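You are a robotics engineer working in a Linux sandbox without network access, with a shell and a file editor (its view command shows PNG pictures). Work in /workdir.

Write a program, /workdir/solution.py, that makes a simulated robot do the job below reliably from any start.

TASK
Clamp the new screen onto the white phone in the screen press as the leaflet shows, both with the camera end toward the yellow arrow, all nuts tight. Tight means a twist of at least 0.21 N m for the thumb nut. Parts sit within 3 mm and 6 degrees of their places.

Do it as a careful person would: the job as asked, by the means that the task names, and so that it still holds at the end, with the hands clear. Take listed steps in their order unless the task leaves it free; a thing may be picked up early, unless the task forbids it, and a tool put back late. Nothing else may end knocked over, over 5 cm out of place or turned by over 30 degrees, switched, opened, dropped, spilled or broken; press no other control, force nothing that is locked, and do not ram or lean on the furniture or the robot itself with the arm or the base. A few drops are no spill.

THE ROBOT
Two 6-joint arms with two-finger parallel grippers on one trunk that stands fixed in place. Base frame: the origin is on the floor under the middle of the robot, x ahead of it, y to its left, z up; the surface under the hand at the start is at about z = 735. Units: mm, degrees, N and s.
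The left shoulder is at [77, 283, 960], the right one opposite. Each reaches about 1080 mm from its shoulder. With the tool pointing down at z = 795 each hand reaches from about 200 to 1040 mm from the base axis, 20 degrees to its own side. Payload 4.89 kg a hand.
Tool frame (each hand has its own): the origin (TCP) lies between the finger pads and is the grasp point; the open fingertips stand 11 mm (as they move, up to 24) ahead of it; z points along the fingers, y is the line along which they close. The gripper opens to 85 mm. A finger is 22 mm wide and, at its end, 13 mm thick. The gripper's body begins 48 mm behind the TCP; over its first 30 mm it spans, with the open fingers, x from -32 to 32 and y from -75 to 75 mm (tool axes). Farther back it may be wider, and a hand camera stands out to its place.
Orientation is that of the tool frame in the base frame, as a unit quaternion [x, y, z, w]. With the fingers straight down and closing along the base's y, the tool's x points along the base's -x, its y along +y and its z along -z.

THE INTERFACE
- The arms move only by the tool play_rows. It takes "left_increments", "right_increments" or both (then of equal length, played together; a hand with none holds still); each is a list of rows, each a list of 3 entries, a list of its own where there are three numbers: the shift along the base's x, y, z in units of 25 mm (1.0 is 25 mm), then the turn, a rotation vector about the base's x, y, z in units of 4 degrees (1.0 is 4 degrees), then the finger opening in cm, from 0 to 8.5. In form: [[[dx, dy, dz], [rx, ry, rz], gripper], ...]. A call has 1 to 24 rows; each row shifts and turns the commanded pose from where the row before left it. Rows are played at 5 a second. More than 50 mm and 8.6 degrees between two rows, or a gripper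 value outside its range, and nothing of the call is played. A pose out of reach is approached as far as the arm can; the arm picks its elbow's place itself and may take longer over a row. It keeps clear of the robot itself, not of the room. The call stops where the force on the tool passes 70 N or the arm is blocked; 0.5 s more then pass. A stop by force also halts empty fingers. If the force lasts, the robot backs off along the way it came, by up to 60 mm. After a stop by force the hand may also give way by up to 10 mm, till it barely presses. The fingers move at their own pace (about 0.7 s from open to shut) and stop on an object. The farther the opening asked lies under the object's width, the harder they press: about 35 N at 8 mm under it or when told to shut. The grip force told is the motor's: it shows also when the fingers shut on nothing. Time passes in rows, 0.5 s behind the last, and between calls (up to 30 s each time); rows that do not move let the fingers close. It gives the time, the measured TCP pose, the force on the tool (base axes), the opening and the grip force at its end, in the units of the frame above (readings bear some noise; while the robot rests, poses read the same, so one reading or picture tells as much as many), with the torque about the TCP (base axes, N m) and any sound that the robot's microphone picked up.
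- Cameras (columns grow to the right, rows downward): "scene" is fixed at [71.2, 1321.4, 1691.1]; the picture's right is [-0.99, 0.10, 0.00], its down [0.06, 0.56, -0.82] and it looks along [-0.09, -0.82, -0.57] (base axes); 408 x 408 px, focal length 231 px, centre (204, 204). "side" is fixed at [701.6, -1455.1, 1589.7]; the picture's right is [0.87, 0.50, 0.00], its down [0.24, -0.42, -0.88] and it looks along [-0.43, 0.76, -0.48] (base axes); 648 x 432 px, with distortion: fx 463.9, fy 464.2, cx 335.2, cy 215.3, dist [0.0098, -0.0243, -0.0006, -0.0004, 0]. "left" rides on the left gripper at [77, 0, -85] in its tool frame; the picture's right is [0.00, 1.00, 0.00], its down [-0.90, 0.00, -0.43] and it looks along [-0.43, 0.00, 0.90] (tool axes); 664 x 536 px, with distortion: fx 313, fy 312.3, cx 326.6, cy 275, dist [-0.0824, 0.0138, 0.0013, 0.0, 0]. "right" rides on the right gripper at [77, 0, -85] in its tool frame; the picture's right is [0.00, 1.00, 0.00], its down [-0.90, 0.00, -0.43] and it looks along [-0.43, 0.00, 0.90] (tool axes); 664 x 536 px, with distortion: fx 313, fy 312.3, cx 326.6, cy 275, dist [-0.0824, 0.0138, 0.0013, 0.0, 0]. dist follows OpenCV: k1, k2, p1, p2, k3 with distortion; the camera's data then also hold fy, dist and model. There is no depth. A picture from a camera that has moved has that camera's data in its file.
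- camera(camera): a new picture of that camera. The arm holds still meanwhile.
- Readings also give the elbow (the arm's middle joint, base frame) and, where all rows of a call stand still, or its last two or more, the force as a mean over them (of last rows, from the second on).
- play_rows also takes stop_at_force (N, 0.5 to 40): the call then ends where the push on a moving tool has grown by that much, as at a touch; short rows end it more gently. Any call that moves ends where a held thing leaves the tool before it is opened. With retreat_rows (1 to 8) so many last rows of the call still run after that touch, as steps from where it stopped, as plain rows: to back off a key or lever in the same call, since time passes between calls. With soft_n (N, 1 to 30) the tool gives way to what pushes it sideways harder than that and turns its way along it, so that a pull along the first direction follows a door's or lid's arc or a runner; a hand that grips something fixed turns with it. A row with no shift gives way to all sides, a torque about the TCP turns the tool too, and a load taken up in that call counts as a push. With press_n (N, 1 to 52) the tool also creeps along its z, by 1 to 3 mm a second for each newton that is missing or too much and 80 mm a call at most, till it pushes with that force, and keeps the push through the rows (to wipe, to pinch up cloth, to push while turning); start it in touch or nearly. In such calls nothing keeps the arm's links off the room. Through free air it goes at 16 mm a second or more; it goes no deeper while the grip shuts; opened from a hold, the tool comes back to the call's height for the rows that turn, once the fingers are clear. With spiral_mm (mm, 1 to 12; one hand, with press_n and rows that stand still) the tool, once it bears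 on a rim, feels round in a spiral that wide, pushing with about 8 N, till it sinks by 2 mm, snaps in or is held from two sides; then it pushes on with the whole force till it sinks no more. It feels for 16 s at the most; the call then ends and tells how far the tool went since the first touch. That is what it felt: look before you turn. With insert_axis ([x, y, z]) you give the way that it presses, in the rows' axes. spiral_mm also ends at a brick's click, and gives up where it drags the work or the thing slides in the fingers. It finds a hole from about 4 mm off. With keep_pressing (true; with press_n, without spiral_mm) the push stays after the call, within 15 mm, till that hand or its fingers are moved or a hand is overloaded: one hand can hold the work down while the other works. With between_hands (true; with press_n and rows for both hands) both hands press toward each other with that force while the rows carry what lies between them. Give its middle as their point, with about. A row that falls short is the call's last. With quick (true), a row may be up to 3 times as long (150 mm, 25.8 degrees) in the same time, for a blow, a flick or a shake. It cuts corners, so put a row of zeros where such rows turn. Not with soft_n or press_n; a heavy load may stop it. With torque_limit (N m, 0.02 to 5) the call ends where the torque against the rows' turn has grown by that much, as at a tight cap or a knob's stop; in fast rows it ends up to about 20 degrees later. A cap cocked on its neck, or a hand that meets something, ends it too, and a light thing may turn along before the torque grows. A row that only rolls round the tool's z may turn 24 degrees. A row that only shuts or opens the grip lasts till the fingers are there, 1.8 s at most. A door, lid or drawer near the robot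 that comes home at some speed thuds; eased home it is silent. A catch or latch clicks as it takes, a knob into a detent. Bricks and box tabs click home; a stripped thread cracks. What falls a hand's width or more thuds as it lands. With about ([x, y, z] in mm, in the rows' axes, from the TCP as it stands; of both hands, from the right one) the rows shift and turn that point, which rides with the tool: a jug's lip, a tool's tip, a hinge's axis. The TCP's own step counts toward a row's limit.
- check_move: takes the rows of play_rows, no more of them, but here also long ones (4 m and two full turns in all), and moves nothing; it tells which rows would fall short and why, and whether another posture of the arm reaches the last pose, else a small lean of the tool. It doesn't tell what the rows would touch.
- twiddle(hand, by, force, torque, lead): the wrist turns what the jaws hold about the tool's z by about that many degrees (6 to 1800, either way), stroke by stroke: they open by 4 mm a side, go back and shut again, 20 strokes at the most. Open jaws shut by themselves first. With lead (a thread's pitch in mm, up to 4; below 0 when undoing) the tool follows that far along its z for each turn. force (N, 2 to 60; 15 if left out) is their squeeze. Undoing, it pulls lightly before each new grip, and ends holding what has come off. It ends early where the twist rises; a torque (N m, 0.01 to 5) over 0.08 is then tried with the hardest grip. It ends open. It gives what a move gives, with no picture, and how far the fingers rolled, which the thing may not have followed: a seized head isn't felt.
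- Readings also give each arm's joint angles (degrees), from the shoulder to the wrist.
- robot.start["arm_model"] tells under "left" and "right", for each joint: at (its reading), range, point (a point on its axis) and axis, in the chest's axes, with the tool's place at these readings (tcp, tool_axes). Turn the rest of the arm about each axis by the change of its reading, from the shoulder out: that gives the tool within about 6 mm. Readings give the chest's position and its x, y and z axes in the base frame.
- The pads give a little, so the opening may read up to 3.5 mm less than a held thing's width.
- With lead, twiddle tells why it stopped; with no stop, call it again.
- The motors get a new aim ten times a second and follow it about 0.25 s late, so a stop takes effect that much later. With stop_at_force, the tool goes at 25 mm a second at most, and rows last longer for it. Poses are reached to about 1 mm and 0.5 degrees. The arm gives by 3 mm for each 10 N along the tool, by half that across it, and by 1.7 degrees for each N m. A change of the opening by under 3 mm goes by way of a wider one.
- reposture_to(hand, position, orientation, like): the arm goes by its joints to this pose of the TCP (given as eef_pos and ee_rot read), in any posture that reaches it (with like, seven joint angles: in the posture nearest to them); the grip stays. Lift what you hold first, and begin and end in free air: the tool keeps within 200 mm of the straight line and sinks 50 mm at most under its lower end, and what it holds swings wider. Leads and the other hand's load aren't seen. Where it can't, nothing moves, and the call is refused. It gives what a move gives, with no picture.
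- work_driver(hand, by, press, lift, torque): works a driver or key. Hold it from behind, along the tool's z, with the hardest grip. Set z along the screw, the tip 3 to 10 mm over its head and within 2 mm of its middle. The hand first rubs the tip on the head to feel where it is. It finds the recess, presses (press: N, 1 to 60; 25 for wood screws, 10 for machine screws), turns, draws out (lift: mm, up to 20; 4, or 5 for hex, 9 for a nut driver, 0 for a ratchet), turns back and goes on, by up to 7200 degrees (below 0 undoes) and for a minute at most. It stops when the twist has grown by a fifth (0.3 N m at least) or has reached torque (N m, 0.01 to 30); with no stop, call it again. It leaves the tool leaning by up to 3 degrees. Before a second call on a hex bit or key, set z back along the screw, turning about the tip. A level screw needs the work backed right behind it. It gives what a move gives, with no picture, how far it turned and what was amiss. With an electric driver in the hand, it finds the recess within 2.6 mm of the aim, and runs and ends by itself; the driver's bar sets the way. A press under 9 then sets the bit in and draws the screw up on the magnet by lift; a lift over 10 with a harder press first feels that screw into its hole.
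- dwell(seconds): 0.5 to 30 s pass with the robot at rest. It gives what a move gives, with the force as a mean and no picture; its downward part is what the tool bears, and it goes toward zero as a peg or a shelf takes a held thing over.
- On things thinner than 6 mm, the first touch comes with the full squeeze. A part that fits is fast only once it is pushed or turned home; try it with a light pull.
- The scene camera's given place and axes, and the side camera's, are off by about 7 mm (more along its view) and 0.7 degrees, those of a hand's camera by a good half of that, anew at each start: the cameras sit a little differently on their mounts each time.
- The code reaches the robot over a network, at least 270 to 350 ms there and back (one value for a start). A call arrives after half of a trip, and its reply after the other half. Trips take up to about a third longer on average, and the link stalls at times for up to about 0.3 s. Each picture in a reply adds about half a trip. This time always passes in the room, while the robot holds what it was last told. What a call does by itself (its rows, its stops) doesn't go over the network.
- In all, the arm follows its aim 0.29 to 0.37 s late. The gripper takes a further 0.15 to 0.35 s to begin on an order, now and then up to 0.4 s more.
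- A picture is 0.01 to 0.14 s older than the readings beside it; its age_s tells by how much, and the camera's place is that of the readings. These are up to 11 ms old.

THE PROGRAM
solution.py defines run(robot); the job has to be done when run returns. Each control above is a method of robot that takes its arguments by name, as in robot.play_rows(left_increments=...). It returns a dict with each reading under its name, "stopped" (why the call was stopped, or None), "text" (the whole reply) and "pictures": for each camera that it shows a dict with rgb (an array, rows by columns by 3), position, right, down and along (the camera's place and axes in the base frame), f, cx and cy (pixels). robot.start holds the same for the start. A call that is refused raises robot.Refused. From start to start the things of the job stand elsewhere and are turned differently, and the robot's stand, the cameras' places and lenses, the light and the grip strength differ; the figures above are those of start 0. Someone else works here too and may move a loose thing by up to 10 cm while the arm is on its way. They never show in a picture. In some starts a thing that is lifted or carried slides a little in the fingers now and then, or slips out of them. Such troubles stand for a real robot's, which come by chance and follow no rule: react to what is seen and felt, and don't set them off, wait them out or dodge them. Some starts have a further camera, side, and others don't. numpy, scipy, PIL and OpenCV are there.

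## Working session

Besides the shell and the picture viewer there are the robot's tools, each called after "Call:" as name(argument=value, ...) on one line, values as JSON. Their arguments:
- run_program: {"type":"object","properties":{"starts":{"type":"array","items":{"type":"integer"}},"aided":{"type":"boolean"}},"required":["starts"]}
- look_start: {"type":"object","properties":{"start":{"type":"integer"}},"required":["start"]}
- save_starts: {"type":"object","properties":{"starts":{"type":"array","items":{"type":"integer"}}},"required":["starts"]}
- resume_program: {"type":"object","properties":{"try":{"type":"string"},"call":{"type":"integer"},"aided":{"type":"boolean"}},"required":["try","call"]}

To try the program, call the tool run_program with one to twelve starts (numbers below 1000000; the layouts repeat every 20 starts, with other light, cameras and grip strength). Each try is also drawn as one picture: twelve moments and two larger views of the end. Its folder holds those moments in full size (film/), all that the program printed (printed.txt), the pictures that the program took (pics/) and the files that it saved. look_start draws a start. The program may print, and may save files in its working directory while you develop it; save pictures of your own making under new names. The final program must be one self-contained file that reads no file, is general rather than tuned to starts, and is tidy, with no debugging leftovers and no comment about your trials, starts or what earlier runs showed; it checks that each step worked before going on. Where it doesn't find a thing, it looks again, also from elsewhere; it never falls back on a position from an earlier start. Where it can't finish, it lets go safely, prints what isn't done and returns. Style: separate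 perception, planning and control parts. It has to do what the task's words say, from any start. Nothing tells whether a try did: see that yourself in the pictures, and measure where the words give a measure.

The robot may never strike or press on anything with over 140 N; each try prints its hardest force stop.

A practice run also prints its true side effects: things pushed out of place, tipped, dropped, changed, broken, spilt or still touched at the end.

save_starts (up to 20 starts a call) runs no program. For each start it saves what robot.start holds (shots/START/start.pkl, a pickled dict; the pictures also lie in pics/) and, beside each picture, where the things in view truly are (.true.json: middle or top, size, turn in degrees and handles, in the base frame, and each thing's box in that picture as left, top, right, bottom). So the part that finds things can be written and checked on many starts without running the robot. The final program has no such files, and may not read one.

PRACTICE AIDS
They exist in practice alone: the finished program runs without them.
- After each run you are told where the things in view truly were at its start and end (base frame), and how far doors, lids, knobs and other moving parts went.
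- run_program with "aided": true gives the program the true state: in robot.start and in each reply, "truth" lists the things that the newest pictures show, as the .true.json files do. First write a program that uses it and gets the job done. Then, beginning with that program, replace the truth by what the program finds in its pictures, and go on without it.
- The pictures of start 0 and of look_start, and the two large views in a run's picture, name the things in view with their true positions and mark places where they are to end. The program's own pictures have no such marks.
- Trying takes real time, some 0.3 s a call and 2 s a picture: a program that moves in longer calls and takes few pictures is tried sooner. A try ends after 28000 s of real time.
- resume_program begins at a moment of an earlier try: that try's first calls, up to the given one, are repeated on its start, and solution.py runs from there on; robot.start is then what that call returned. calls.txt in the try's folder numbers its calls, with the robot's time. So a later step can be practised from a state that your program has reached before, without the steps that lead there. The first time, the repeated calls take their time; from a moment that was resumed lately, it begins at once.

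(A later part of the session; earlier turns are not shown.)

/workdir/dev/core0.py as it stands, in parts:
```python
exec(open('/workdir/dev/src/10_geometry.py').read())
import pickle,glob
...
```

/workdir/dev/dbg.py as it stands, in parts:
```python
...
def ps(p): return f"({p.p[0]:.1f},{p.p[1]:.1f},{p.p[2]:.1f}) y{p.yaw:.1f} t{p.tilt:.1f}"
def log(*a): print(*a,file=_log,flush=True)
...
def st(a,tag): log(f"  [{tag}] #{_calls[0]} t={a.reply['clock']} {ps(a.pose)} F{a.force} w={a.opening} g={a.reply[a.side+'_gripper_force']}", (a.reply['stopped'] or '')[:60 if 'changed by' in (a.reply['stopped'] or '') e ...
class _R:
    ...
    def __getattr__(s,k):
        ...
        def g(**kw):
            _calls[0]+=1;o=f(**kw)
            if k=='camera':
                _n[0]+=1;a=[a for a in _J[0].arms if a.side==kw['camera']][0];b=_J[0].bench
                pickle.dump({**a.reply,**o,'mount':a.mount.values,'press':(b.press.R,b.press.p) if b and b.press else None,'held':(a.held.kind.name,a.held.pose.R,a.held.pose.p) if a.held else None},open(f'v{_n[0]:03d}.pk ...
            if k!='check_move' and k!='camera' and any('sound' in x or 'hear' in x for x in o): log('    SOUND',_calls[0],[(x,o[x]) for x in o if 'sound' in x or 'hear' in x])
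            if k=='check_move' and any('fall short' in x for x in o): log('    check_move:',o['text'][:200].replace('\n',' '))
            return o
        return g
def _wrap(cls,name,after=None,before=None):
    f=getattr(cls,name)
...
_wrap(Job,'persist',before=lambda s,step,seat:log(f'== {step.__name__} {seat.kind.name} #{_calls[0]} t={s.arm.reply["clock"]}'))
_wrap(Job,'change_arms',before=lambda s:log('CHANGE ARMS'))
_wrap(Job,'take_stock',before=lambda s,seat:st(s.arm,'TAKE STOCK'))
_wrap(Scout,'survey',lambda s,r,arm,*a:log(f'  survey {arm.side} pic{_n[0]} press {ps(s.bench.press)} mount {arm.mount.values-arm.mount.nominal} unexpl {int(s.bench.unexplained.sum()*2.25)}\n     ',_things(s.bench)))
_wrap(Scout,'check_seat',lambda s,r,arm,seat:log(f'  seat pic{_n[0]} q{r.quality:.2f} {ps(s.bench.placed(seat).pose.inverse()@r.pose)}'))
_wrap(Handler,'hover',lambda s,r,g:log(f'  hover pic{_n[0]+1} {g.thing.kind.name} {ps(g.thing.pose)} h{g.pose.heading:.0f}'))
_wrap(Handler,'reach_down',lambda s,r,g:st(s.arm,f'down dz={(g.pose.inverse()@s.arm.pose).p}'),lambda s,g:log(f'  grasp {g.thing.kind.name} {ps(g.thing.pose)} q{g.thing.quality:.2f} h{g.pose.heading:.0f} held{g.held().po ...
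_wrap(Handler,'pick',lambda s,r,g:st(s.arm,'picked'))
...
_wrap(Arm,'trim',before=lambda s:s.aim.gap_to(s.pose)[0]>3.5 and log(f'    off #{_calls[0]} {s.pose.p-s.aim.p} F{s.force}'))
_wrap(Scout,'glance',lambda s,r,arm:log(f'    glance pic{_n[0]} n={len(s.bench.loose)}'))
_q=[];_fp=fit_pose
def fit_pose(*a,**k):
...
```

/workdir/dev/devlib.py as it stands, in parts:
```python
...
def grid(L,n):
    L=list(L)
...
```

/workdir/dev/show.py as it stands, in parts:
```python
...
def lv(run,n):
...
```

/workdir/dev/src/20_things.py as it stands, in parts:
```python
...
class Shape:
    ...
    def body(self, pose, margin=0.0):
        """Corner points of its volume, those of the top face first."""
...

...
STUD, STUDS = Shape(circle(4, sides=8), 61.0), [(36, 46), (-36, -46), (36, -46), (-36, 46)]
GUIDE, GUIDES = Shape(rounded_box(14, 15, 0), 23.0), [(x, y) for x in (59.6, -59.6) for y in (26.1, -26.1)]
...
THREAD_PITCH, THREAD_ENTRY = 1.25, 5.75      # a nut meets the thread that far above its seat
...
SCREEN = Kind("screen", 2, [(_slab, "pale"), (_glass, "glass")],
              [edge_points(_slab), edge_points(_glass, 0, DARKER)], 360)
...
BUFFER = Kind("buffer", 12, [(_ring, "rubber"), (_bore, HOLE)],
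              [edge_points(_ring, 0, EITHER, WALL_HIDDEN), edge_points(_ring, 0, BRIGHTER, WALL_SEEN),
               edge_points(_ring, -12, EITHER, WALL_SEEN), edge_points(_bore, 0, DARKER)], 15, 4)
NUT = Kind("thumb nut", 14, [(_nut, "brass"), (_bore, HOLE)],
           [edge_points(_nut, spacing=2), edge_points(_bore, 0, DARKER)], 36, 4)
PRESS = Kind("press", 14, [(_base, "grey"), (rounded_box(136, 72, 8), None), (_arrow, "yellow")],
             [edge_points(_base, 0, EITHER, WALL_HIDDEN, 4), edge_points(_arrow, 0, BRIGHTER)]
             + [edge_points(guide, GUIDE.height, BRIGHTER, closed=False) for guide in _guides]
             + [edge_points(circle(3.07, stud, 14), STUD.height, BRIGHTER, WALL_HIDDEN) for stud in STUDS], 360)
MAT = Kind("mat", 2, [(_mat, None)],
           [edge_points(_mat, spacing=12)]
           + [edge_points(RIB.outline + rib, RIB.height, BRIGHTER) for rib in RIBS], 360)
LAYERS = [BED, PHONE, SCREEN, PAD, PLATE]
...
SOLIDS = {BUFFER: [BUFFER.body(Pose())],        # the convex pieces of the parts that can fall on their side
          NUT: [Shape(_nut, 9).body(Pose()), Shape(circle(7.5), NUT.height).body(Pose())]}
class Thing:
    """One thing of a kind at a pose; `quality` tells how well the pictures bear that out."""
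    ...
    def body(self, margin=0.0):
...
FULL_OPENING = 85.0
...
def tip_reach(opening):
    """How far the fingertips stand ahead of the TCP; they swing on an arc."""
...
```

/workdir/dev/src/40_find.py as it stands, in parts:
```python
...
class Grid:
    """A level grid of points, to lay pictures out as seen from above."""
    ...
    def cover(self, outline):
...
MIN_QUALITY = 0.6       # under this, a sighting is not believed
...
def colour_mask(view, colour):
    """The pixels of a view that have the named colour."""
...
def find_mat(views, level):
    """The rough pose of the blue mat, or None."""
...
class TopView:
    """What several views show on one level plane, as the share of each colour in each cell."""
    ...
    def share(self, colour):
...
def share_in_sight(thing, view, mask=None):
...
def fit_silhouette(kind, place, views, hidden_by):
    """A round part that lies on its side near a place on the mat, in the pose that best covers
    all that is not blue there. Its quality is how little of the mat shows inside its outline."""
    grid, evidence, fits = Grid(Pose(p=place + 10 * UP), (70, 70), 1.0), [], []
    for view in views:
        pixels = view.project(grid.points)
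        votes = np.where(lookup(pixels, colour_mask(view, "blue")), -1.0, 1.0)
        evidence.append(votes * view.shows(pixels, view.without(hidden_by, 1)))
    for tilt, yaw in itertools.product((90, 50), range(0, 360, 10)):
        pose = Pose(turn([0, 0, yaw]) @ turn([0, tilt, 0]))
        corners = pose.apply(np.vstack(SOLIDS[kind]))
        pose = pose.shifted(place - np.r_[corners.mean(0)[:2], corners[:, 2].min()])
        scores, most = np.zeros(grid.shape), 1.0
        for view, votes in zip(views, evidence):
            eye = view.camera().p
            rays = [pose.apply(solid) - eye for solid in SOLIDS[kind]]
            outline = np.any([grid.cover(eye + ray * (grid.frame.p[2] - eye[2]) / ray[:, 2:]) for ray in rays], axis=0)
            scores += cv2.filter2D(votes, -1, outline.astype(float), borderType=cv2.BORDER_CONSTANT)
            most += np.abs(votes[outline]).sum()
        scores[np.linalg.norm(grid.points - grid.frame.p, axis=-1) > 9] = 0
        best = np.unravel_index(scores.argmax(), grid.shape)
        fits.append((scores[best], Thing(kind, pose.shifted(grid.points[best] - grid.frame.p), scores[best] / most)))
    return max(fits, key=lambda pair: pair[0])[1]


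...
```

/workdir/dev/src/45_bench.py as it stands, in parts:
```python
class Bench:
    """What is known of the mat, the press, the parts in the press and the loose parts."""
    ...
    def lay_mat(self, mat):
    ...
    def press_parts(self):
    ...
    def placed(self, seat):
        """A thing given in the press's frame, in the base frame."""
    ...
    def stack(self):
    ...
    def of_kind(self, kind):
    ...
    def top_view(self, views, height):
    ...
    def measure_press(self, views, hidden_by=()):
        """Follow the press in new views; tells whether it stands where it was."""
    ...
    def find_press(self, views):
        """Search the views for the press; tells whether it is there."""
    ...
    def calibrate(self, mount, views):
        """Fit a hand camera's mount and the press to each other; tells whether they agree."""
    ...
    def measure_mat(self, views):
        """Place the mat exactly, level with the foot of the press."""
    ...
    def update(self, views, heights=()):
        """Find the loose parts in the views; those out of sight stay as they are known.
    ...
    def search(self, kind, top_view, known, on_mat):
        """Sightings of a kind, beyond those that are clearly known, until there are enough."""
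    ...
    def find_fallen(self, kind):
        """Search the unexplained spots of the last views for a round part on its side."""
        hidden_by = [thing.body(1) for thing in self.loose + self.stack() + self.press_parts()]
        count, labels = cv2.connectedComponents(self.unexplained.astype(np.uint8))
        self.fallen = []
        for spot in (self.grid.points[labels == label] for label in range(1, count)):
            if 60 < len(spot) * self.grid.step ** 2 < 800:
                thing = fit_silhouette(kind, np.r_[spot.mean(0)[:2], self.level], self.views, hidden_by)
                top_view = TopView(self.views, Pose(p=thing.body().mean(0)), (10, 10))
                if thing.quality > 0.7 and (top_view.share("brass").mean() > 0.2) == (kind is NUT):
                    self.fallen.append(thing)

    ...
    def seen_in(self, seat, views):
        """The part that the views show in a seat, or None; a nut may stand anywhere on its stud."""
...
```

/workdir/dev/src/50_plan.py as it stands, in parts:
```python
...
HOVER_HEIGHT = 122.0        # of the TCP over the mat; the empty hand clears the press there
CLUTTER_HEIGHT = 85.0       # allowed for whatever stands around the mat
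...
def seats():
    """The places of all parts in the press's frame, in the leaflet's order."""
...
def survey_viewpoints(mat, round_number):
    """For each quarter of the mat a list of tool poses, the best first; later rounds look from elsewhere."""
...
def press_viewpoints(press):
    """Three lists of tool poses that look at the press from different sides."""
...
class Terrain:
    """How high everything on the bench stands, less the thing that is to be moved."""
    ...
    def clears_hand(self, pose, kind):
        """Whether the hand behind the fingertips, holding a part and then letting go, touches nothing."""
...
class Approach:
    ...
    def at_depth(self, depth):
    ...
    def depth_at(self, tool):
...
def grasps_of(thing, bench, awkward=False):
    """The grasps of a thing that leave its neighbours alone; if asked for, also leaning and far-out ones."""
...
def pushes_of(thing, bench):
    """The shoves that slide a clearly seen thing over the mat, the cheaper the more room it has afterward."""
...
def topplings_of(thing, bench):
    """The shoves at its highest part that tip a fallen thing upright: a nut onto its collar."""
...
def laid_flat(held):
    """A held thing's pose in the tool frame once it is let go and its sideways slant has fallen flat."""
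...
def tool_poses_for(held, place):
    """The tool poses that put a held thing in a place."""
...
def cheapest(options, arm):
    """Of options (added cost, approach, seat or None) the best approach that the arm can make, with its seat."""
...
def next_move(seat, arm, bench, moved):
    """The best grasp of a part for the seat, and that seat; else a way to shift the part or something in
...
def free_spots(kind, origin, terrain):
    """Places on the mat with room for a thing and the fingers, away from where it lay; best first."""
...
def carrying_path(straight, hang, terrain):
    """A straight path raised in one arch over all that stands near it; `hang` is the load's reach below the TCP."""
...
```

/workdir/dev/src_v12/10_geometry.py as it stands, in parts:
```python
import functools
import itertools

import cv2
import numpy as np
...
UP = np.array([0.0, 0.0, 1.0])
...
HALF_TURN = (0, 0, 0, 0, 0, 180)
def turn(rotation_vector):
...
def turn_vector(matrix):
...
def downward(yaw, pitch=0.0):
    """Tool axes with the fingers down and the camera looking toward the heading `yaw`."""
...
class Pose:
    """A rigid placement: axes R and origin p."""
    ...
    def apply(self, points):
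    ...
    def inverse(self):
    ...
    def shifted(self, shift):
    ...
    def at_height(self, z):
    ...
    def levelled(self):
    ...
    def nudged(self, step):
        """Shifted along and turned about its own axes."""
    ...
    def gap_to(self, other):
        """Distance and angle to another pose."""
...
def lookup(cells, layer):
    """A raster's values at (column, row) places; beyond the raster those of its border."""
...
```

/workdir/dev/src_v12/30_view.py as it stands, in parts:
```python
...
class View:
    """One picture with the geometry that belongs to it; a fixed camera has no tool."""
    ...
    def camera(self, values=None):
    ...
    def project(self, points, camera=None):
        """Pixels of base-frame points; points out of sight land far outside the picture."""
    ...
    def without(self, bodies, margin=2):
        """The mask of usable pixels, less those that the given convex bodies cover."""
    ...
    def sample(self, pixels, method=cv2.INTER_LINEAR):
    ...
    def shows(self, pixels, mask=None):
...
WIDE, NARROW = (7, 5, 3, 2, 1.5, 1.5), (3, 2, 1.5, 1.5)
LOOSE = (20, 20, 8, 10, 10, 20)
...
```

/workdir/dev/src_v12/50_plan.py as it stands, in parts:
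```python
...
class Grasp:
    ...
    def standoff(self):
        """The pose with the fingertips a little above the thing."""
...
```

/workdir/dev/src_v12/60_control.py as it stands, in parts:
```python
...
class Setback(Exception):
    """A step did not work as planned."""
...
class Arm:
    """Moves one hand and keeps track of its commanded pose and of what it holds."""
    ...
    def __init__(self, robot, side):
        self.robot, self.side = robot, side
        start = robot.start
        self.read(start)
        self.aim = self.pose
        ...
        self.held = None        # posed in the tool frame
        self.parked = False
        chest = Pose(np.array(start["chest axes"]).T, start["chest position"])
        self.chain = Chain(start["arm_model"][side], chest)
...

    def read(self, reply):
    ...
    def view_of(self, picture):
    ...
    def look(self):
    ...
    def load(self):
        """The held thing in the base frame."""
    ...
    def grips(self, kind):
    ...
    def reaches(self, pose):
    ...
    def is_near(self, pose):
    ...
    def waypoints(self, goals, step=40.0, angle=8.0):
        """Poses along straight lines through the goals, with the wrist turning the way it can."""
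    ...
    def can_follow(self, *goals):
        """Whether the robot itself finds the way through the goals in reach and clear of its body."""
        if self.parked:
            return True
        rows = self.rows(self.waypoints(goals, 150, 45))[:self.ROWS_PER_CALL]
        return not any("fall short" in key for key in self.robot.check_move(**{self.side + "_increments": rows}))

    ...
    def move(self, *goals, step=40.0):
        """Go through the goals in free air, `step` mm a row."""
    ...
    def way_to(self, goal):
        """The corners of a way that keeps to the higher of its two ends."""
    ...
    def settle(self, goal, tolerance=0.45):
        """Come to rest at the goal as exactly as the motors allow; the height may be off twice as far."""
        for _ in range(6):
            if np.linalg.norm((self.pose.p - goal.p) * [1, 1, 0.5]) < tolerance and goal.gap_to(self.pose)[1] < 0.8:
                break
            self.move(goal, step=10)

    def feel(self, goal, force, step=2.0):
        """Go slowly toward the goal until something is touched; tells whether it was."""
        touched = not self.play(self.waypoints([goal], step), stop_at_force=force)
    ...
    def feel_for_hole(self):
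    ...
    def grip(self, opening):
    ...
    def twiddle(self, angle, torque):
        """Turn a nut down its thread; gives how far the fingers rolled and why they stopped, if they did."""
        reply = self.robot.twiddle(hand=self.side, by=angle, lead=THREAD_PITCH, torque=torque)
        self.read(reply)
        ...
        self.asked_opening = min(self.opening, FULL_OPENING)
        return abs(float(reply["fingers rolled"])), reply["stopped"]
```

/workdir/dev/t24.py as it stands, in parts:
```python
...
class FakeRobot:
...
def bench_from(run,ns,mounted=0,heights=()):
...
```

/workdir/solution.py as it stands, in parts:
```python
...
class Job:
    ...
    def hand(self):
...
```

```bash
cd /workdir/dev; python - <<'E'
def sub(path,old,new):
    s=open(path).read();assert s.count(old)==1,(path,old[:60],s.count(old));open(path,'w').write(s.replace(old,new))
sub('src/10_geometry.py','import itertools\n','import itertools\nimport re\n')
p='src/60_control.py'
sub(p,'''        self.parked = False
''','')
sub(p,'''        if self.parked:
            return True
''','')
sub(p,'''            if np.linalg.norm((self.pose.p - goal.p) * [1, 1, 0.5]) < tolerance and goal.gap_to(self.pose)[1] < 0.8:
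                break
            self.move(goal, step=10)
''','''            if np.linalg.norm((self.pose.p - goal.p) * [1, 1, 0.5]) < tolerance and goal.gap_to(self.pose)[1] < 0.8:
                return
            self.move(goal, step=10)
        if goal.gap_to(self.pose)[0] > 3.5:
            raise Setback(f"the {self.side} arm does not come to its goal")
''')
sub(p,'''        """Turn a nut down its thread; gives how far the fingers rolled and why they stopped, if they did."""
''','''        """Turn a nut down its thread; gives how far the fingers rolled and the twist at which they stopped, or 0."""
''')
sub(p,'''        return abs(float(reply["fingers rolled"])), reply["stopped"]
''','''        rolled, reason = abs(float(reply["fingers rolled"])), reply["stopped"] or ""
        slipped_at = re.search(r"at about ([\\d.]+) N m", reason)
        if slipped_at:
            return rolled, float(slipped_at[1])
        if "twist" in reason:
            return rolled, torque
        if reason or rolled < 1:
            raise Setback(f"the thumb nut could not be turned: {reason}")
        return rolled, 0.0
''')
E
cat > src/70_job.py <<'E'


# =============================================================================
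# Control: looking, handling and the job itself
# =============================================================================

TABLE_HEIGHT = 735.0        # a first guess; the press's measured height replaces it
HIGH = 1070.0               # a height of the TCP that clears all on the table
FALL_HEIGHTS = (28.0, 42.0, 56.0, 70.0)


def locate_mat(robot, arms):
    """The mat's rough pose from the first pictures; if they do not show it, the hands look around."""
    pictures = robot.start["pictures"]
    views = [View(pictures["scene"])] + [arm.view_of(pictures[arm.side]) for arm in arms]
    for arm, heading in itertools.product(arms, (0, 60, -60, 0)):
        mat = find_mat(views, TABLE_HEIGHT + MAT.height)
        if mat:
            return mat
        arm.move(Pose(downward(heading), arm.aim.p))
        views.append(arm.look())
    raise Setback("the mat with the press is not to be seen")


def park(arm):
    """Take an arm up and out to its own side."""
    raised = Pose(downward(0), (max(arm.aim.p[0], 450), arm.aim.p[1], max(arm.aim.p[2], 890)))
    arm.move(raised, raised.at_height(HIGH), Pose(raised.R, (450, 560 * np.sign(arm.chain.points[0, 1]), HIGH)))


class Scout:
    """Takes the hand's camera around and keeps the bench up to date."""

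    def __init__(self, arm, bench):
        self.arm, self.bench, self.rounds = arm, bench, 0

    def look_from(self, choices):
        """A view from the first reachable pose of each list."""
        arm, views = self.arm, []
        for poses in choices:
            pose = next((pose for pose in poses if arm.reaches(pose) and arm.can_follow(*arm.way_to(pose))), None)
            if pose:
                arm.move(*arm.way_to(pose))
                views.append(arm.look())
        return views

    def survey(self, heights=()):
        """Look the whole mat over, and the press from three sides."""
        bench, mount = self.bench, self.arm.mount
        self.arm.asked_opening = FULL_OPENING
        for _ in range(4):
            views = self.look_from(survey_viewpoints(bench.mat, self.rounds))
            self.rounds += 1
            if not bench.find_press(views):
                bench.lay_mat(find_mat(views, bench.level) or bench.mat)
                continue
            views += self.look_from(press_viewpoints(bench.press))
            if bench.measure_press(views) if mount.calibrated else bench.calibrate(mount, views):
                bench.measure_mat(views)
                bench.loose, bench.fallen = [thing for thing in bench.loose if thing.quality > 0.8], []
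                bench.update(views, heights)
                return
        raise Setback("the press is not to be seen")

    def glance(self):
        """Bring what the camera sees from here up to date."""
        view, bench = self.arm.look(), self.bench
        if share_in_sight(Thing(PRESS, bench.press), view) > 0.7 and not bench.measure_press([view]):
            raise Setback("the press is not where it was")
        bench.update([view])

    def check_seat(self, seat):
        """Look down on a seat; gives the part in it."""
        view = self.arm.look()
        part = self.bench.placed(seat).body(0.5)
        seen = self.bench.measure_press([view], [part]) and self.bench.seen_in(seat, [view])
        if not seen:
            raise Setback(f"the {seat.kind.name} is not seen in its place")
        return seen


class Handler:
    """What the hand does with the parts."""

    def __init__(self, arm, bench):
        self.arm, self.bench = arm, bench

    def hover(self, plan):
        self.arm.asked_opening = max(plan.opening, 30.0)
        self.arm.move(*self.arm.way_to(plan.hover))

    def rise(self):
        """Straight up, slowly at first, until the hand clears the press."""
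        arm, height = self.arm, self.bench.level + HOVER_HEIGHT
        if arm.aim.p[2] < height + 20:
            steps = [arm.aim.raised(6), arm.aim.raised(12), arm.aim.raised(24)]
            arm.move(*steps, arm.aim.at_height(max(height, arm.aim.p[2] + 45)))

    def reach_down(self, plan):
        """Put the fingers down beside the thing; where they cannot go deep, feel for what it lies on."""
        arm, name, shallow = self.arm, plan.thing.kind.name, plan.depth < 3.6
        if arm.asked_opening != plan.opening:
            arm.grip(plan.opening)
        arm.move(plan.standoff.at_height(arm.aim.p[2]))
        if arm.feel(plan.standoff, 5, step=4):
            raise Setback(f"the hand met something on its way down to the {name}")
        arm.settle(plan.standoff, 0.7)
        if arm.feel(plan.at_depth(plan.depth + shallow * (plan.swing + 1.5)), 4):
            if plan.depth_at(arm.pose) - plan.swing < min(0.4 * plan.depth, plan.depth - 2):
                raise Setback(f"the fingers did not get down beside the {name}")
            bite = 1.0 if shallow and plan.swing else -0.2
            arm.move(arm.pose.shifted((bite - plan.swing) * plan.top.R[:, 2]))
        elif abs(plan.depth_at(arm.pose) - plan.depth) > 0.8:
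            arm.move(plan.pose)

    def pick(self, grasp):
        arm, kind = self.arm, grasp.thing.kind
        self.bench.failures.append((grasp.thing, grasp.pose))      # until it has worked
        self.reach_down(grasp)
        arm.grip(kind.width - 9)
        if not arm.grips(kind):
            arm.grip(grasp.opening)
            raise Setback(f"the fingers did not close on the {kind.name}")
        arm.held = grasp.held()
        arm.held.pose.p = (arm.pose.inverse() @ grasp.face).p * [1, 0, 1]
        if all(arm.feel(grasp.pose.raised(10), 12, step=4) for _ in range(2)):
            arm.held = None
            arm.grip(grasp.opening)
            raise Setback(f"the {kind.name} does not come up")
        self.bench.loose.remove(grasp.thing)
        self.bench.failures.pop()

    def shove(self, push):
        """Push a thing along the mat, or over; it stops at whatever resists."""
        arm, thing = self.arm, push.thing
        self.bench.failures.append((thing, push.pose))      # counts for as long as the thing lies there
        self.reach_down(push)
        start = arm.aim
        arm.feel(start.shifted(push.way), 12, step=4)
        thing.pose, self.bench.fallen = thing.pose.shifted(0.9 * (arm.aim.p - start.p)), []
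        arm.move(arm.aim.shifted(-3 * push.way / np.linalg.norm(push.way)))
        self.rise()
        arm.grip(FULL_OPENING)

    def carry(self, goals, rise, terrain):
        """Take the held thing to at least `rise` above the best of the tool poses; gives that pose."""
        arm = self.arm
        for goal in sorted(goals, key=arm.effort):
            above = goal.raised(rise)
            if arm.reaches(goal) and arm.reaches(above):
                hang = max(pose.p[2] - arm.held.kind.body(pose @ arm.held.pose)[:, 2].min() for pose in (arm.aim, goal))
                hang = max(hang, tip_reach(arm.opening)) + 0.05 * arm.held.kind.length      # a long part may droop
                path = carrying_path(arm.waypoints([above], 35), hang, terrain)
                if arm.can_follow(*path[::4], goal):
                    arm.move(*path)
                    return goal
        return None

    def release(self):
        arm = self.arm
        width, arm.held = arm.held.kind.width, None
        arm.grip(width + 9)
        self.rise()

    def lay_down(self, height):
        """Lower the held thing onto whatever is below it, expected with the TCP at `height`, and let go."""
        arm = self.arm
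        if not arm.feel(arm.aim.at_height(height + 12), 4, step=4):
            arm.feel(arm.aim.at_height(height - 4), 4)
        self.bench.loose.append(Thing(arm.held.kind, arm.load().pose, MIN_QUALITY))
        self.release()

    def set_aside(self, origin, rise=18.0):
        """Lay the held thing down on a free spot of the mat, away from `origin`."""
        held, terrain = self.arm.held, Terrain(self.bench)
        for spot in free_spots(held.kind, origin, terrain):
            places = [Thing(held.kind, spot), Thing(held.kind, spot.nudged(HALF_TURN))]
            goals = [goal for place in places for goal in tool_poses_for(held, place)]
            goal = self.carry([goal for goal in goals if terrain.clears_hand(goal, held.kind)], rise, terrain)
            if goal:
                return self.lay_down(goal.p[2])
        raise Setback(f"there is no room to lay the {held.kind.name} down")

    def measure_load(self, view):
        """The held part as a view shows it."""
        kind, expected = self.arm.held.kind, self.arm.load().pose
        spread = (4, 1, 1, 1, 2, 3) if kind.is_round else (5, 1.5, 4, 4, 5, 2)
        seen = fit_pose(kind, expected, [view], spread, WIDE[1:])
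        if seen.quality < 0.7:
            seen = max(seen, fit_pose(kind, expected, [view], LOOSE, (16, 11) + WIDE), key=lambda thing: thing.quality)
        return seen

    def aim_at(self, seat):
        """Measure the held part and the press in one picture; gives the tool pose that seats the part."""
        arm, bench, kind = self.arm, self.bench, seat.kind
        view = arm.look()
        seen = self.measure_load(view)
        if seen.quality < 0.55:
            raise Setback(f"the {kind.name} is not seen in the fingers")
        arm.held = Thing(kind, arm.pose.inverse() @ seen.pose)
        if not bench.measure_press([view], [seen.body(1)]):
            raise Setback("the press is not where it was")
        goal = min(tool_poses_for(arm.held, bench.placed(seat)), key=lambda pose: pose.gap_to(arm.pose)[1])
        if goal.tilt < 2:
            goal = Pose(downward(goal.heading), goal.p)
            goal = goal.shifted(bench.placed(seat).pose.p - goal.apply(laid_flat(arm.held).p))
        if not Terrain(bench).clears_hand(goal, kind):
            raise Setback(f"the {kind.name} sits too far askew in the fingers")
        return goal

    def catches_on_guides(self, height):
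        """Lower a layer by `height` to between the guides; tells whether one of them tipped it in the fingers."""
        arm = self.arm
        arm.feel(arm.aim.raised(-height), 10)
        seen = self.measure_load(arm.look())
        return abs(turn_vector(arm.load().pose.R.T @ seen.pose.R)[1]) > 2.5

    def push_home(self, goal, enough):
        """Lower the held part until at most `enough` is left, or as far as it goes; gives what is left."""
        arm = self.arm
        for _ in range(4):
            before = arm.pose.p[2]
            arm.feel(arm.aim.at_height(goal.p[2] - 2.5), 10)
            left = arm.pose.p[2] - goal.p[2]
            if left < enough or before - arm.pose.p[2] < 1:
                break
        return left

    def insert(self, seat):
        """Bring the held part into its seat, a nut onto its thread; the fingers keep hold of it."""
        arm, bench, kind = self.arm, self.bench, seat.kind
        bottom = seat.pose.p[2] - kind.height
        entry = (GUIDE.height if kind in LAYERS else STUD.height) - bottom + 2
        if not self.carry(tool_poses_for(arm.held, bench.placed(seat)), STUD.height - bottom + 7, Terrain(bench)):
            raise Setback(f"the arm cannot bring the {kind.name} to its place")
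        goal = self.aim_at(seat)
        for attempt in range(4):
            if kind in LAYERS or attempt or goal.tilt > 2 or np.linalg.norm((goal.p - arm.pose.p)[:2]) > 4:
                arm.move(goal.at_height(max(arm.aim.p[2], goal.p[2] + entry + 2)), goal.raised(entry + 2), step=15)
                goal = self.aim_at(seat)
            arm.settle(goal.raised(entry))
            if not (kind is SCREEN and self.catches_on_guides(entry - 6)):
                fingertips = goal.apply([(x, 0, tip_reach(kind.width)) for x in (-11, 11)])[:, 2].min()
                home = THREAD_ENTRY if kind is NUT else max(0.0, bench.press.p[2] + bottom - fingertips)
                left = self.push_home(goal, home + 1.5)
                if attempt and left > max(home + 2.5, entry - 6):
                    arm.feel_for_hole()
                    left = self.push_home(goal, home + 1.5)
                if left < home + 2.5:
                    return
            arm.move(arm.aim.at_height(goal.p[2] + entry + 2), step=6)
        raise Setback(f"the {kind.name} does not go into its place")

    def screw(self, depth, torque):
        """Turn the nut between the fingers down by `depth`, or until it resists with the torque,
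        and rise from it. Gives the angle turned and the twist that was reached."""
        wanted, turned, twists = 360 * depth / THREAD_PITCH, 0.0, [0.0]
        while wanted - turned > 20 and max(twists) < torque and np.count_nonzero(twists) < 3:
            rolled, twist = self.arm.twiddle(min(wanted - turned, 1800), torque)
            turned += rolled
            twists.append(twist)
        self.rise()
        return turned, max(twists)


class Job:
    """The leaflet's steps in their order, each checked and, if need be, tried again."""

    ATTEMPTS = 8
    SNUG, ENOUGH, TIGHT = 0.08, 0.23, 0.3       # N m
    STAYED_PUT = 45.0       # the fingers may roll that far on a nut that is tight already

    def __init__(self, robot, arm, bench):
        self.robot, self.arm, self.bench = robot, arm, bench
        self.scout, self.hand = Scout(arm, bench), Handler(arm, bench)
        self.seats = seats()

    def run(self):
        for seat in self.seats:
            self.persist(self.fit_nut if seat.kind is NUT else self.fit_part, seat)
        self.tighten_nuts()

    def left_undone(self):
        return [f"fit the {seat.kind.name}" for seat in self.seats if seat not in self.bench.mounted] + ["tighten the nuts"]

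    def persist(self, step, seat):
        """Do a step; after a setback, take stock and begin it anew."""
        for attempt in range(self.ATTEMPTS):
            try:
                if attempt:
                    self.take_stock(seat)
                return step(seat)
            except (Setback, self.robot.Refused) as setback:
                print(f"Setback with the {seat.kind.name}: {setback}")
        raise Setback(f"no success with the {seat.kind.name} in {self.ATTEMPTS} attempts")

    def get_clear(self):
        """Empty the hand and take it up from the bench."""
        arm = self.arm
        if arm.squeeze > 8 and not arm.held:
            arm.grip(min(arm.opening + 9, FULL_OPENING))
        self.hand.rise()
        if arm.held:
            self.hand.set_aside(self.bench.press, rise=CLUTTER_HEIGHT)

    def take_stock(self, seat):
        """Get clear and look everything over; the part may have dropped into its seat, or anywhere."""
        bench = self.bench
        self.get_clear()
        self.scout.survey(FALL_HEIGHTS)
        if seat not in bench.mounted and bench.seen_in(seat, bench.views):
            bench.mount(seat)

    def fetch(self, seat):
        """Take the part for a seat in hand, first moving whatever is in its way."""
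        bench, moved, surveyed, looked = self.bench, [], False, False
        for _ in range(24):
            if not bench.of_kind(seat.kind) and not surveyed:
                self.scout.survey()
                surveyed = True
                if seat.kind.is_round and not bench.of_kind(seat.kind):
                    bench.find_fallen(seat.kind)
            plan, leads_to_seat = next_move(bench.placed(seat), self.arm, bench, moved)
            if plan is None:
                break
            if not (looked and self.arm.is_near(plan.hover)):
                self.hand.hover(plan)
            elif isinstance(plan, Push):
                self.hand.shove(plan)
                moved, surveyed = moved + [plan.thing.kind], False
            else:
                self.hand.pick(plan)
                if leads_to_seat:
                    return
                self.hand.set_aside(plan.thing.pose)
                moved, surveyed = moved + [plan.thing.kind], False
            self.scout.glance()
            looked = True
        raise Setback("it is not to be found within reach")

    def fit_part(self, seat):
        if seat not in self.bench.mounted:
            self.fetch(seat)
            self.hand.insert(seat)
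            self.hand.release()
            self.scout.check_seat(seat)
            self.bench.mount(seat)

    def fit_nut(self, seat):
        """Run a nut down until it nearly bears; any farther, it would lever up the bar's other end."""
        if seat not in self.bench.mounted:
            self.fetch(seat)
            self.hand.insert(seat)
            self.hand.screw(THREAD_ENTRY - 0.4, self.SNUG)
        else:
            self.hand.hover(self.grasp_on(self.bench.placed(seat)))
        for _ in range(3):
            nut = self.scout.check_seat(seat)
            self.bench.mount(seat)
            height = nut.pose.p[2] - self.bench.placed(seat).pose.p[2]
            if height < 2.2:
                return
            self.turn_nut(nut, min(height, THREAD_ENTRY) - 1, self.SNUG)
        raise Setback("it does not run down its thread")

    def grasp_on(self, nut):
        grasps = grasps_of(Thing(NUT, nut.pose.levelled()), self.bench)
        grasp, _ = cheapest([(0, grasp, None) for grasp in grasps], self.arm)
        if grasp is None:
            raise Setback("the fingers have no room beside it")
        return grasp

    def turn_nut(self, nut, depth, torque):
        self.hand.reach_down(self.grasp_on(nut))
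        return self.hand.screw(depth, torque)

    def tighten(self, seat):
        """Turn a mounted nut tight; gives the angle that took."""
        self.hand.hover(self.grasp_on(self.bench.placed(seat)))
        turned, twist = self.turn_nut(self.scout.check_seat(seat), 4.0, self.TIGHT)
        if twist < self.ENOUGH:
            raise Setback(f"it does not draw tight, but turns at {twist:.2f} N m")
        return turned

    def tighten_nuts(self):
        """Go round crosswise until no nut gives any more, since each one eases its neighbours."""
        nuts = [seat for seat in self.seats if seat.kind is NUT]
        for _ in range(5):
            if max([self.persist(self.tighten, seat) for seat in nuts]) < self.STAYED_PUT:
                return
        raise Setback("the nuts keep giving")

    def withdraw(self):
        """Leave the bench with empty hands."""
        try:
            self.get_clear()
        except Setback:
            if self.arm.held:
                self.hand.lay_down(self.bench.level + 10)
        park(self.arm)


def run(robot):
    job = None
    try:
        arms = [Arm(robot, "right"), Arm(robot, "left")]
        bench = Bench(locate_mat(robot, arms))
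        working, idle = arms[::-1] if bench.mat.p[1] > 0 else arms
        job = Job(robot, working, bench)
        park(idle)
        job.run()
        print("The screen is clamped onto the phone and all four nuts are tight.")
    except (Setback, robot.Refused) as setback:
        print(f"Stopped: {setback}. Not done: {', '.join(job.left_undone()) if job else 'the whole job'}.")
    try:
        if job:
            job.withdraw()
    except (Setback, robot.Refused) as setback:
        print(f"The hand could not be drawn back: {setback}.")
E
python - <<'E'
s=open('/workdir/dev/dbg.py').read()
def sub(old,new):
    global s
    assert s.count(old)==1,(old,s.count(old));s=s.replace(old,new)
sub("a=[a for a in _J[0].arms if a.side==kw['camera']][0];b=_J[0].bench","a=_J[0].arm;b=_J[0].bench")
sub("_wrap(Job,'change_arms',before=lambda s:log('CHANGE ARMS'))\n","")
sub("lambda s,r,arm,*a:log(f'  survey {arm.side} pic{_n[0]} press {ps(s.bench.press)} mount {arm.mount.values-arm.mount.nominal}","lambda s,r,*a:log(f'  survey {s.arm.side} pic{_n[0]} press {ps(s.bench.press)} mount {s.arm.mount.values-s.arm.mount.nominal}")
sub("lambda s,r,arm,seat:log(f'  seat","lambda s,r,seat:log(f'  seat")
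sub("lambda s,g:log(f'  grasp {g.thing.kind.name} {ps(g.thing.pose)} q{g.thing.quality:.2f} h{g.pose.heading:.0f} held{g.held().pose.p} tilt","lambda s,g:log(f'  {type(g).__name__} {g.thing.kind.name} {ps(g.thing.pose)} q{g.thing.quality:.2f} h{g.pose.heading:.0f} {g.held().pose.p if isinstance(g,Grasp) else g.way} tilt")
sub("_wrap(Scout,'glance',lambda s,r,arm:","_wrap(Handler,'shove',lambda s,r,g:st(s.arm,'shoved'))\n_wrap(Handler,'catches_on_guides',lambda s,r,h:st(s.arm,f'guides pic{_n[0]} caught={r} q{_q[-2:]} {turn_vector(s.arm.load().pose.R.T@_L[0].pose.R)}'));_L=[None]\n_wrap(Handler,'measure_load',lambda s,r,v:_L.__setitem__(0,r))\n_wrap(Bench,'find_fallen',lambda s,r,k:log('  fallen',[f'{ps(t.pose)} q{t.quality:.2f}' for t in s.fallen]))\n_wrap(Scout,'glance',lambda s,r:")
sub("log('    check_move:',o['text'][:200].replace('\\n',' '))","log('    check_move:',o['text'][:110].replace('\\n',' '))")
sub("h{g.pose.heading:.0f}'))\n_wrap(Handler,'reach","h{g.pose.heading:.0f} tilt{g.pose.tilt:.0f} {type(g).__name__} c{g.cost:.1f}'))\n_wrap(Handler,'reach")
open('/workdir/dev/dbg.py','w').write(s)
E
bash build.sh dbg.py; awk 'length>120{print FILENAME": "FNR}' src/*.py
cat > t30.py <<'E'
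from t24 import *
def gs(g): return f'{type(g).__name__} {g.thing.kind.name} h{g.pose.heading:.0f} {g.held().pose.p[0] if isinstance(g,Grasp) else g.way} tilt{g.pose.tilt:.0f} g{(g.opening-g.width)/2:.1f} d{g.depth:.1f} c{g.cost:.1f}'
if __name__=='__main__':
    b,V=bench_from('012_start106',range(17,24),2,FALL_HEIGHTS);b.update([lv('012_start106',24)])
    arm=Arm(FakeRobot(6),'right');arm.aim=arm.aim.at_height(860)
    t=b.of_kind(SCREEN)[0]
    t0=time.time();G=grasps_of(t,b,True);P=pushes_of(t,b);print(time.time()-t0,len(G),len(P))
    for g in sorted(G,key=lambda g:g.cost)[:8]+sorted(P,key=lambda g:g.cost)[:8]:print(gs(g))
    t0=time.time();g,s=next_move(b.placed(seats()[2]),arm,b,[]);print('->',gs(g),s,time.time()-t0)
    for run in '013_start3','013_start5':
        b,V=bench_from(run,range(23,30))
        for k in NUT,BUFFER:
            t0=time.time();b.find_fallen(k)
            for t in b.fallen: print(k.name,ps(t.pose),t.pose.R[:,2],t.quality,time.time()-t0,[gs(g) for g in sorted(topplings_of(t,b),key=lambda g:g.cost)[:2]])
E
python t30.py
```

```text
src/70_job.py: 284
3.3096611499786377 16 63
Grasp screen h11 0.0 tilt0 g6.0 d1.2 c11.5
Grasp screen h-169 0.0 tilt0 g6.0 d1.2 c11.5
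Grasp screen h11 3.999999999999943 tilt0 g6.0 d1.2 c11.7
Grasp screen h-169 -3.999999999999943 tilt0 g6.0 d1.2 c11.7
Grasp screen h11 12.0 tilt0 g6.0 d1.3 c11.9
Grasp screen h-169 -12.0 tilt0 g6.0 d1.3 c11.9
Grasp screen h11 7.999999999999943 tilt0 g6.0 d1.2 c11.9
Grasp screen h-169 -7.999999999999943 tilt0 g6.0 d1.2 c11.9
Push screen h-169 [38.24  7.65  0.  ] tilt15 g0.0 d3.5 c8.4
Push screen h-79 [-38.24  -7.65   0.  ] tilt0 g0.0 d3.5 c8.6
Push screen h101 [-38.24  -7.65   0.  ] tilt0 g0.0 d3.5 c8.6
Push screen h101 [62.76 12.56  0.  ] tilt0 g0.0 d3.5 c8.9
Push screen h-79 [62.76 12.56  0.  ] tilt0 g0.0 d3.5 c8.9
Push screen h101 [38.24  7.65  0.  ] tilt0 g0.0 d3.5 c9.0
Push screen h-79 [38.24  7.65  0.  ] tilt0 g0.0 d3.5 c9.0
Push screen h101 [62.76 12.56  0.  ] tilt15 g0.0 d3.5 c10.0
-> Grasp screen h11 0.0 tilt0 g6.0 d1.2 c11.5 <devlib.Thing object at 0x7f106f5c7cb0> 3.6794989109039307
thumb nut (377.7,-135.0,750.5) yaw 10.0 tilt 90.0 [0.98 0.17 0.  ] 0.877411325451151 2.8198490142822266 ['Push thumb nut h-170 [-27.57  -4.86  -0.  ] tilt0 g0.0 d7.0 c0.0', 'Push thumb nut h-80 [-27.57  -4.86  -0.  ] tilt0 g0.0 d7.0 c0.0']
buffer (373.2,-180.2,751.6) yaw 150.0 tilt 50.0 [-0.66  0.38  0.64] 0.9269628727936698 3.0138776302337646 ['Push buffer h-30 [ 24.25 -14.    -0.  ] tilt0 g0.0 d7.0 c0.0', 'Push buffer h60 [ 24.25 -14.    -0.  ] tilt0 g0.0 d7.0 c0.0']
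```

```bash
cd /workdir/dev; python - <<'E'
def sub(path,old,new):
    s=open(path).read();assert s.count(old)==1,(path,old[:60],s.count(old));open(path,'w').write(s.replace(old,new))
sub('src/45_bench.py','(top_view.share("brass").mean() > 0.2) == (kind is NUT)','(top_view.share("glass").mean() > 0.5) == (kind is BUFFER)')
sub('src/70_job.py','''        return [f"fit the {seat.kind.name}" for seat in self.seats if seat not in self.bench.mounted] + ["tighten the nuts"]
''','''        empty = [seat for seat in self.seats if seat not in self.bench.mounted]
        return [f"fit the {seat.kind.name}" for seat in empty] + ["tighten the nuts"]
''')
E
cat > t31.py <<'E'
from t30 import *
ims=[]
for run in '013_start3','013_start5':
    b,V=bench_from(run,range(23,30))
    hidden_by = [thing.body(1) for thing in b.loose + b.stack() + b.press_parts()]
    count, labels = cv2.connectedComponents(b.unexplained.astype(np.uint8))
    for spot in (b.grid.points[labels == label] for label in range(1, count)):
        if 60<len(spot)*2.25<800:
          for kind in NUT,BUFFER:
            t=fit_silhouette(kind, np.r_[spot.mean(0)[:2], b.level], b.views, hidden_by)
            tv=TopView(b.views, Pose(p=t.body().mean(0)), (10, 10))
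            print(kind.name,ps(t.pose),t.pose.R[:,2],round(t.quality,2),tv.share('glass').mean(),tv.share('rubber').mean(),tv.share('brass').mean())
            vs=sorted([v for v in V if v.shows(v.project(t.pose.p[None])).all()],key=lambda v:np.linalg.norm((v.camera().p-t.pose.p)[:2]))
            for v in (vs+vs)[:3]:
                u=v.project(t.body().mean(0)[None])[0];k=4
                im=cv2.resize(v.image[:,:,::-1].clip(0,255).astype(np.uint8),None,fx=k,fy=k,interpolation=cv2.INTER_CUBIC)
                for s in SOLIDS[kind]: cv2.polylines(im,[cv2.convexHull(((v.project(t.pose.apply(s))+.5)*k).astype(np.int32))],True,(0,255,0),1)
                ims.append(cv2.getRectSubPix(im,(220,220),tuple(map(float,u*k))))
cv2.imwrite('/tmp/a.png',grid(ims,6))
E
python t31.py
```

```text
thumb nut (472.6,-220.4,750.5) yaw 10.0 tilt 90.0 [0.98 0.17 0.  ] 0.27 0.5072868 0.46995926 0.0
buffer (472.3,-216.5,746.2) yaw 10.0 tilt 90.0 [0.98 0.17 0.  ] 0.49 0.88507694 0.7542316 0.0
thumb nut (380.0,-184.5,753.0) yaw 0.0 tilt 50.0 [0.77 0.   0.64] 0.87 0.0 0.0 0.037700325
buffer (373.2,-180.2,751.6) yaw 150.0 tilt 50.0 [-0.66  0.38  0.64] 0.93 0.0002124365 0.0 0.021200823
thumb nut (377.7,-135.0,750.5) yaw 10.0 tilt 90.0 [0.98 0.17 0.  ] 0.88 0.06042291 0.029306477 0.7928101
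buffer (377.2,-137.0,746.2) yaw 20.0 tilt 90.0 [0.94 0.34 0.  ] 0.9 0.072815634 0.029236168 0.7197757
thumb nut (466.6,-181.6,751.1) yaw 50.0 tilt 90.0 [0.64 0.77 0.  ] 0.32 0.719049 0.57886934 0.104357526
buffer (465.4,-178.8,746.7) yaw 50.0 tilt 90.0 [0.64 0.77 0.  ] 0.57 0.9027632 0.7299326 0.0
```

View /tmp/a.png

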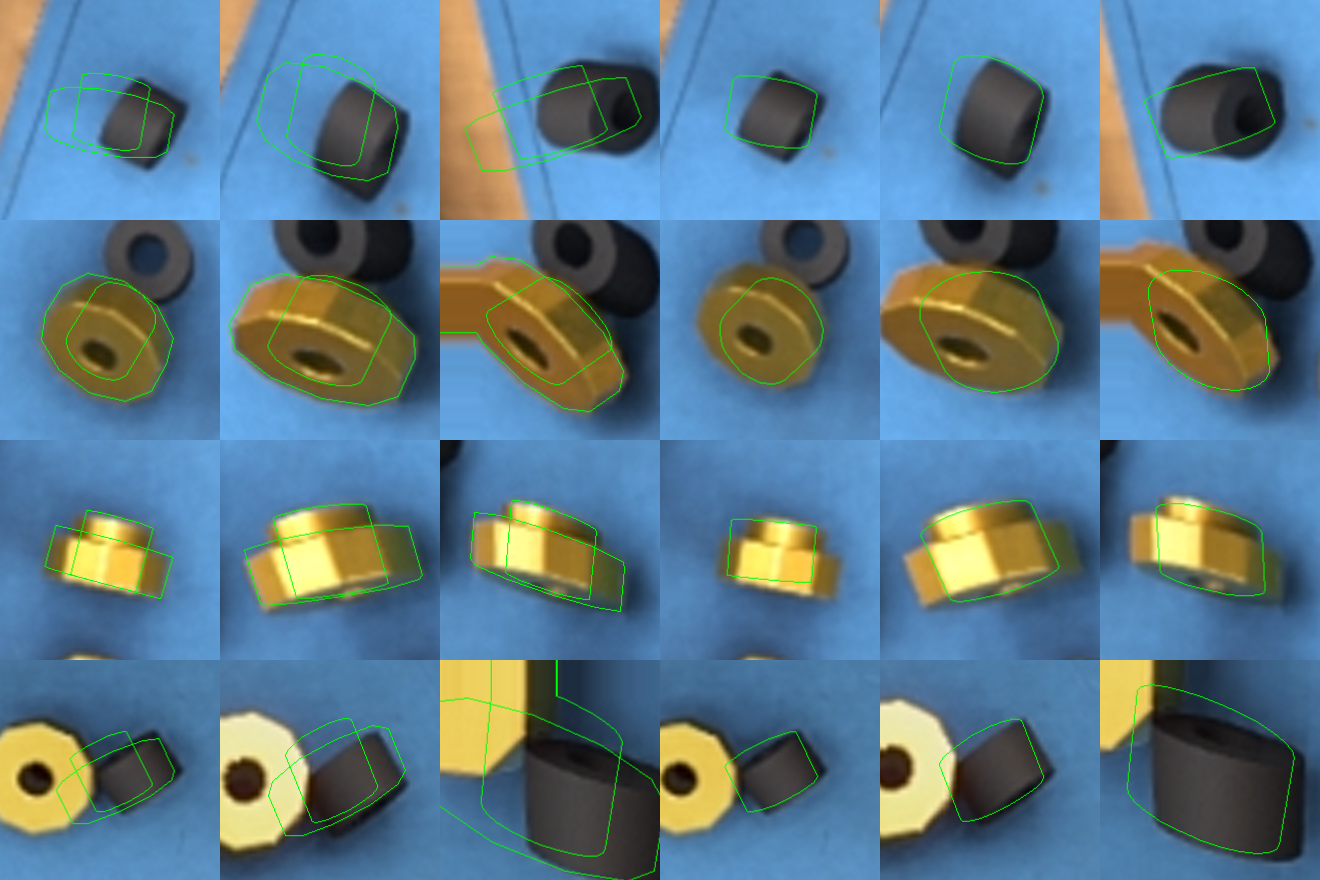

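```bash
cd /workdir/dev; cat > t32.py <<'E'
from t30 import *
b,V=bench_from('013_start3',range(23,30))
place=np.array([467.4,-216.5,b.level]);grid_=Grid(Pose(p=place + 10 * UP), (70, 70), 1.0)
ims=[]
for yaw in (10,100):
  pose = Pose(turn([0, 0, yaw]) @ turn([0, 90, 0]));kind=BUFFER
  corners = pose.apply(np.vstack(SOLIDS[kind]))
  pose = pose.shifted(place - np.r_[corners.mean(0)[:2], corners[:, 2].min()])
  for view in V:
    px=view.project(grid_.points);votes=np.where(lookup(px, colour_mask(view, "blue")), -1.0, 1.0)*view.shows(px)
    eye = view.camera().p
    rays = [pose.apply(solid) - eye for solid in SOLIDS[kind]]
    outline = np.any([grid_.cover(eye + ray * (grid_.frame.p[2] - eye[2]) / ray[:, 2:]) for ray in rays], axis=0)
    im=np.dstack([votes*100+128,votes*100+128,outline*255]).astype(np.uint8);ims.append(cv2.resize(im,None,fx=2.6,fy=2.6,interpolation=0))
    print(yaw,outline.sum(),votes[outline].sum(),cv2.filter2D(votes, -1, outline.astype(float), borderType=cv2.BORDER_CONSTANT)[35,35])
cv2.imwrite('/tmp/a.png',grid(ims,7))
E
python t32.py
```

```text
10 345 59.0 58.99999999999997
10 420 0.0 4.817133208222582e-16
10 526 0.0 0.0
10 376 86.0 85.99999999999996
10 582 349.0 348.9999999999999
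10 446 266.0 265.99999999999994
10 421 0.0 0.0
100 362 52.0 51.99999999999992
100 607 0.0 -1.1525238052080472e-15
100 610 0.0 0.0
100 344 114.0 113.99999999999997
100 802 353.0 352.99999999999994
100 587 169.0 168.99999999999997
100 456 0.0 0.0
```

View /tmp/a.png

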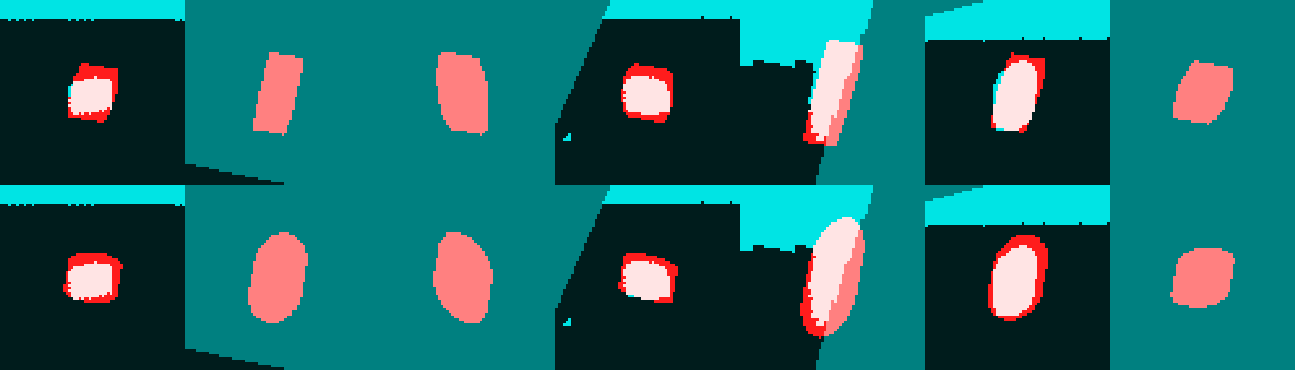

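```bash
cd /workdir/dev; python - <<'E'
def sub(path,old,new):
    s=open(path).read();assert s.count(old)==1,(path,old[:60],s.count(old));open(path,'w').write(s.replace(old,new))
sub('src/40_find.py','''        votes = np.where(lookup(pixels, colour_mask(view, "blue")), -1.0, 1.0)
        evidence.append(votes * view.shows(pixels, view.without(hidden_by, 1)))
''','''        shown, blueness = view.shows(pixels, view.without(hidden_by, 1)), view.sample(pixels) @ [-1, 0, 1]
        ray = view.camera().p - place
        votes = np.sign(0.45 * np.percentile(blueness[shown], 70) - blueness) if shown.any() else 0
        evidence.append(votes * shown * (ray[2] / np.linalg.norm(ray)) ** 3)
''')
E
python t31.py
```

```text
thumb nut (470.4,-208.7,750.5) yaw 50.0 tilt 90.0 [0.64 0.77 0.  ] 0.27 0.97132754 0.7623241 0.0
buffer (467.4,-208.5,746.2) yaw 90.0 tilt 90.0 [0. 1. 0.] 0.74 0.983299 0.64156914 0.0
thumb nut (381.0,-183.5,753.0) yaw 0.0 tilt 50.0 [0.77 0.   0.64] 0.94 0.0 0.0 0.033849187
buffer (382.5,-178.9,751.6) yaw 20.0 tilt 50.0 [0.72 0.26 0.64] 0.99 0.010543765 0.0002154026 0.012826182
thumb nut (378.7,-135.0,750.5) yaw 10.0 tilt 90.0 [0.98 0.17 0.  ] 0.97 0.068133615 0.016005851 0.7821272
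buffer (371.6,-132.5,751.6) yaw 90.0 tilt 50.0 [0.   0.77 0.64] 0.84 0.08314407 0.042884592 0.73733157
thumb nut (457.8,-187.4,751.1) yaw -140.0 tilt 90.0 [-0.77 -0.64  0.  ] 0.51 0.8813152 0.7588555 0.0041141333
buffer (463.6,-176.2,746.7) yaw 60.0 tilt 90.0 [0.5  0.87 0.  ] 0.89 0.9463392 0.76385576 0.0
```

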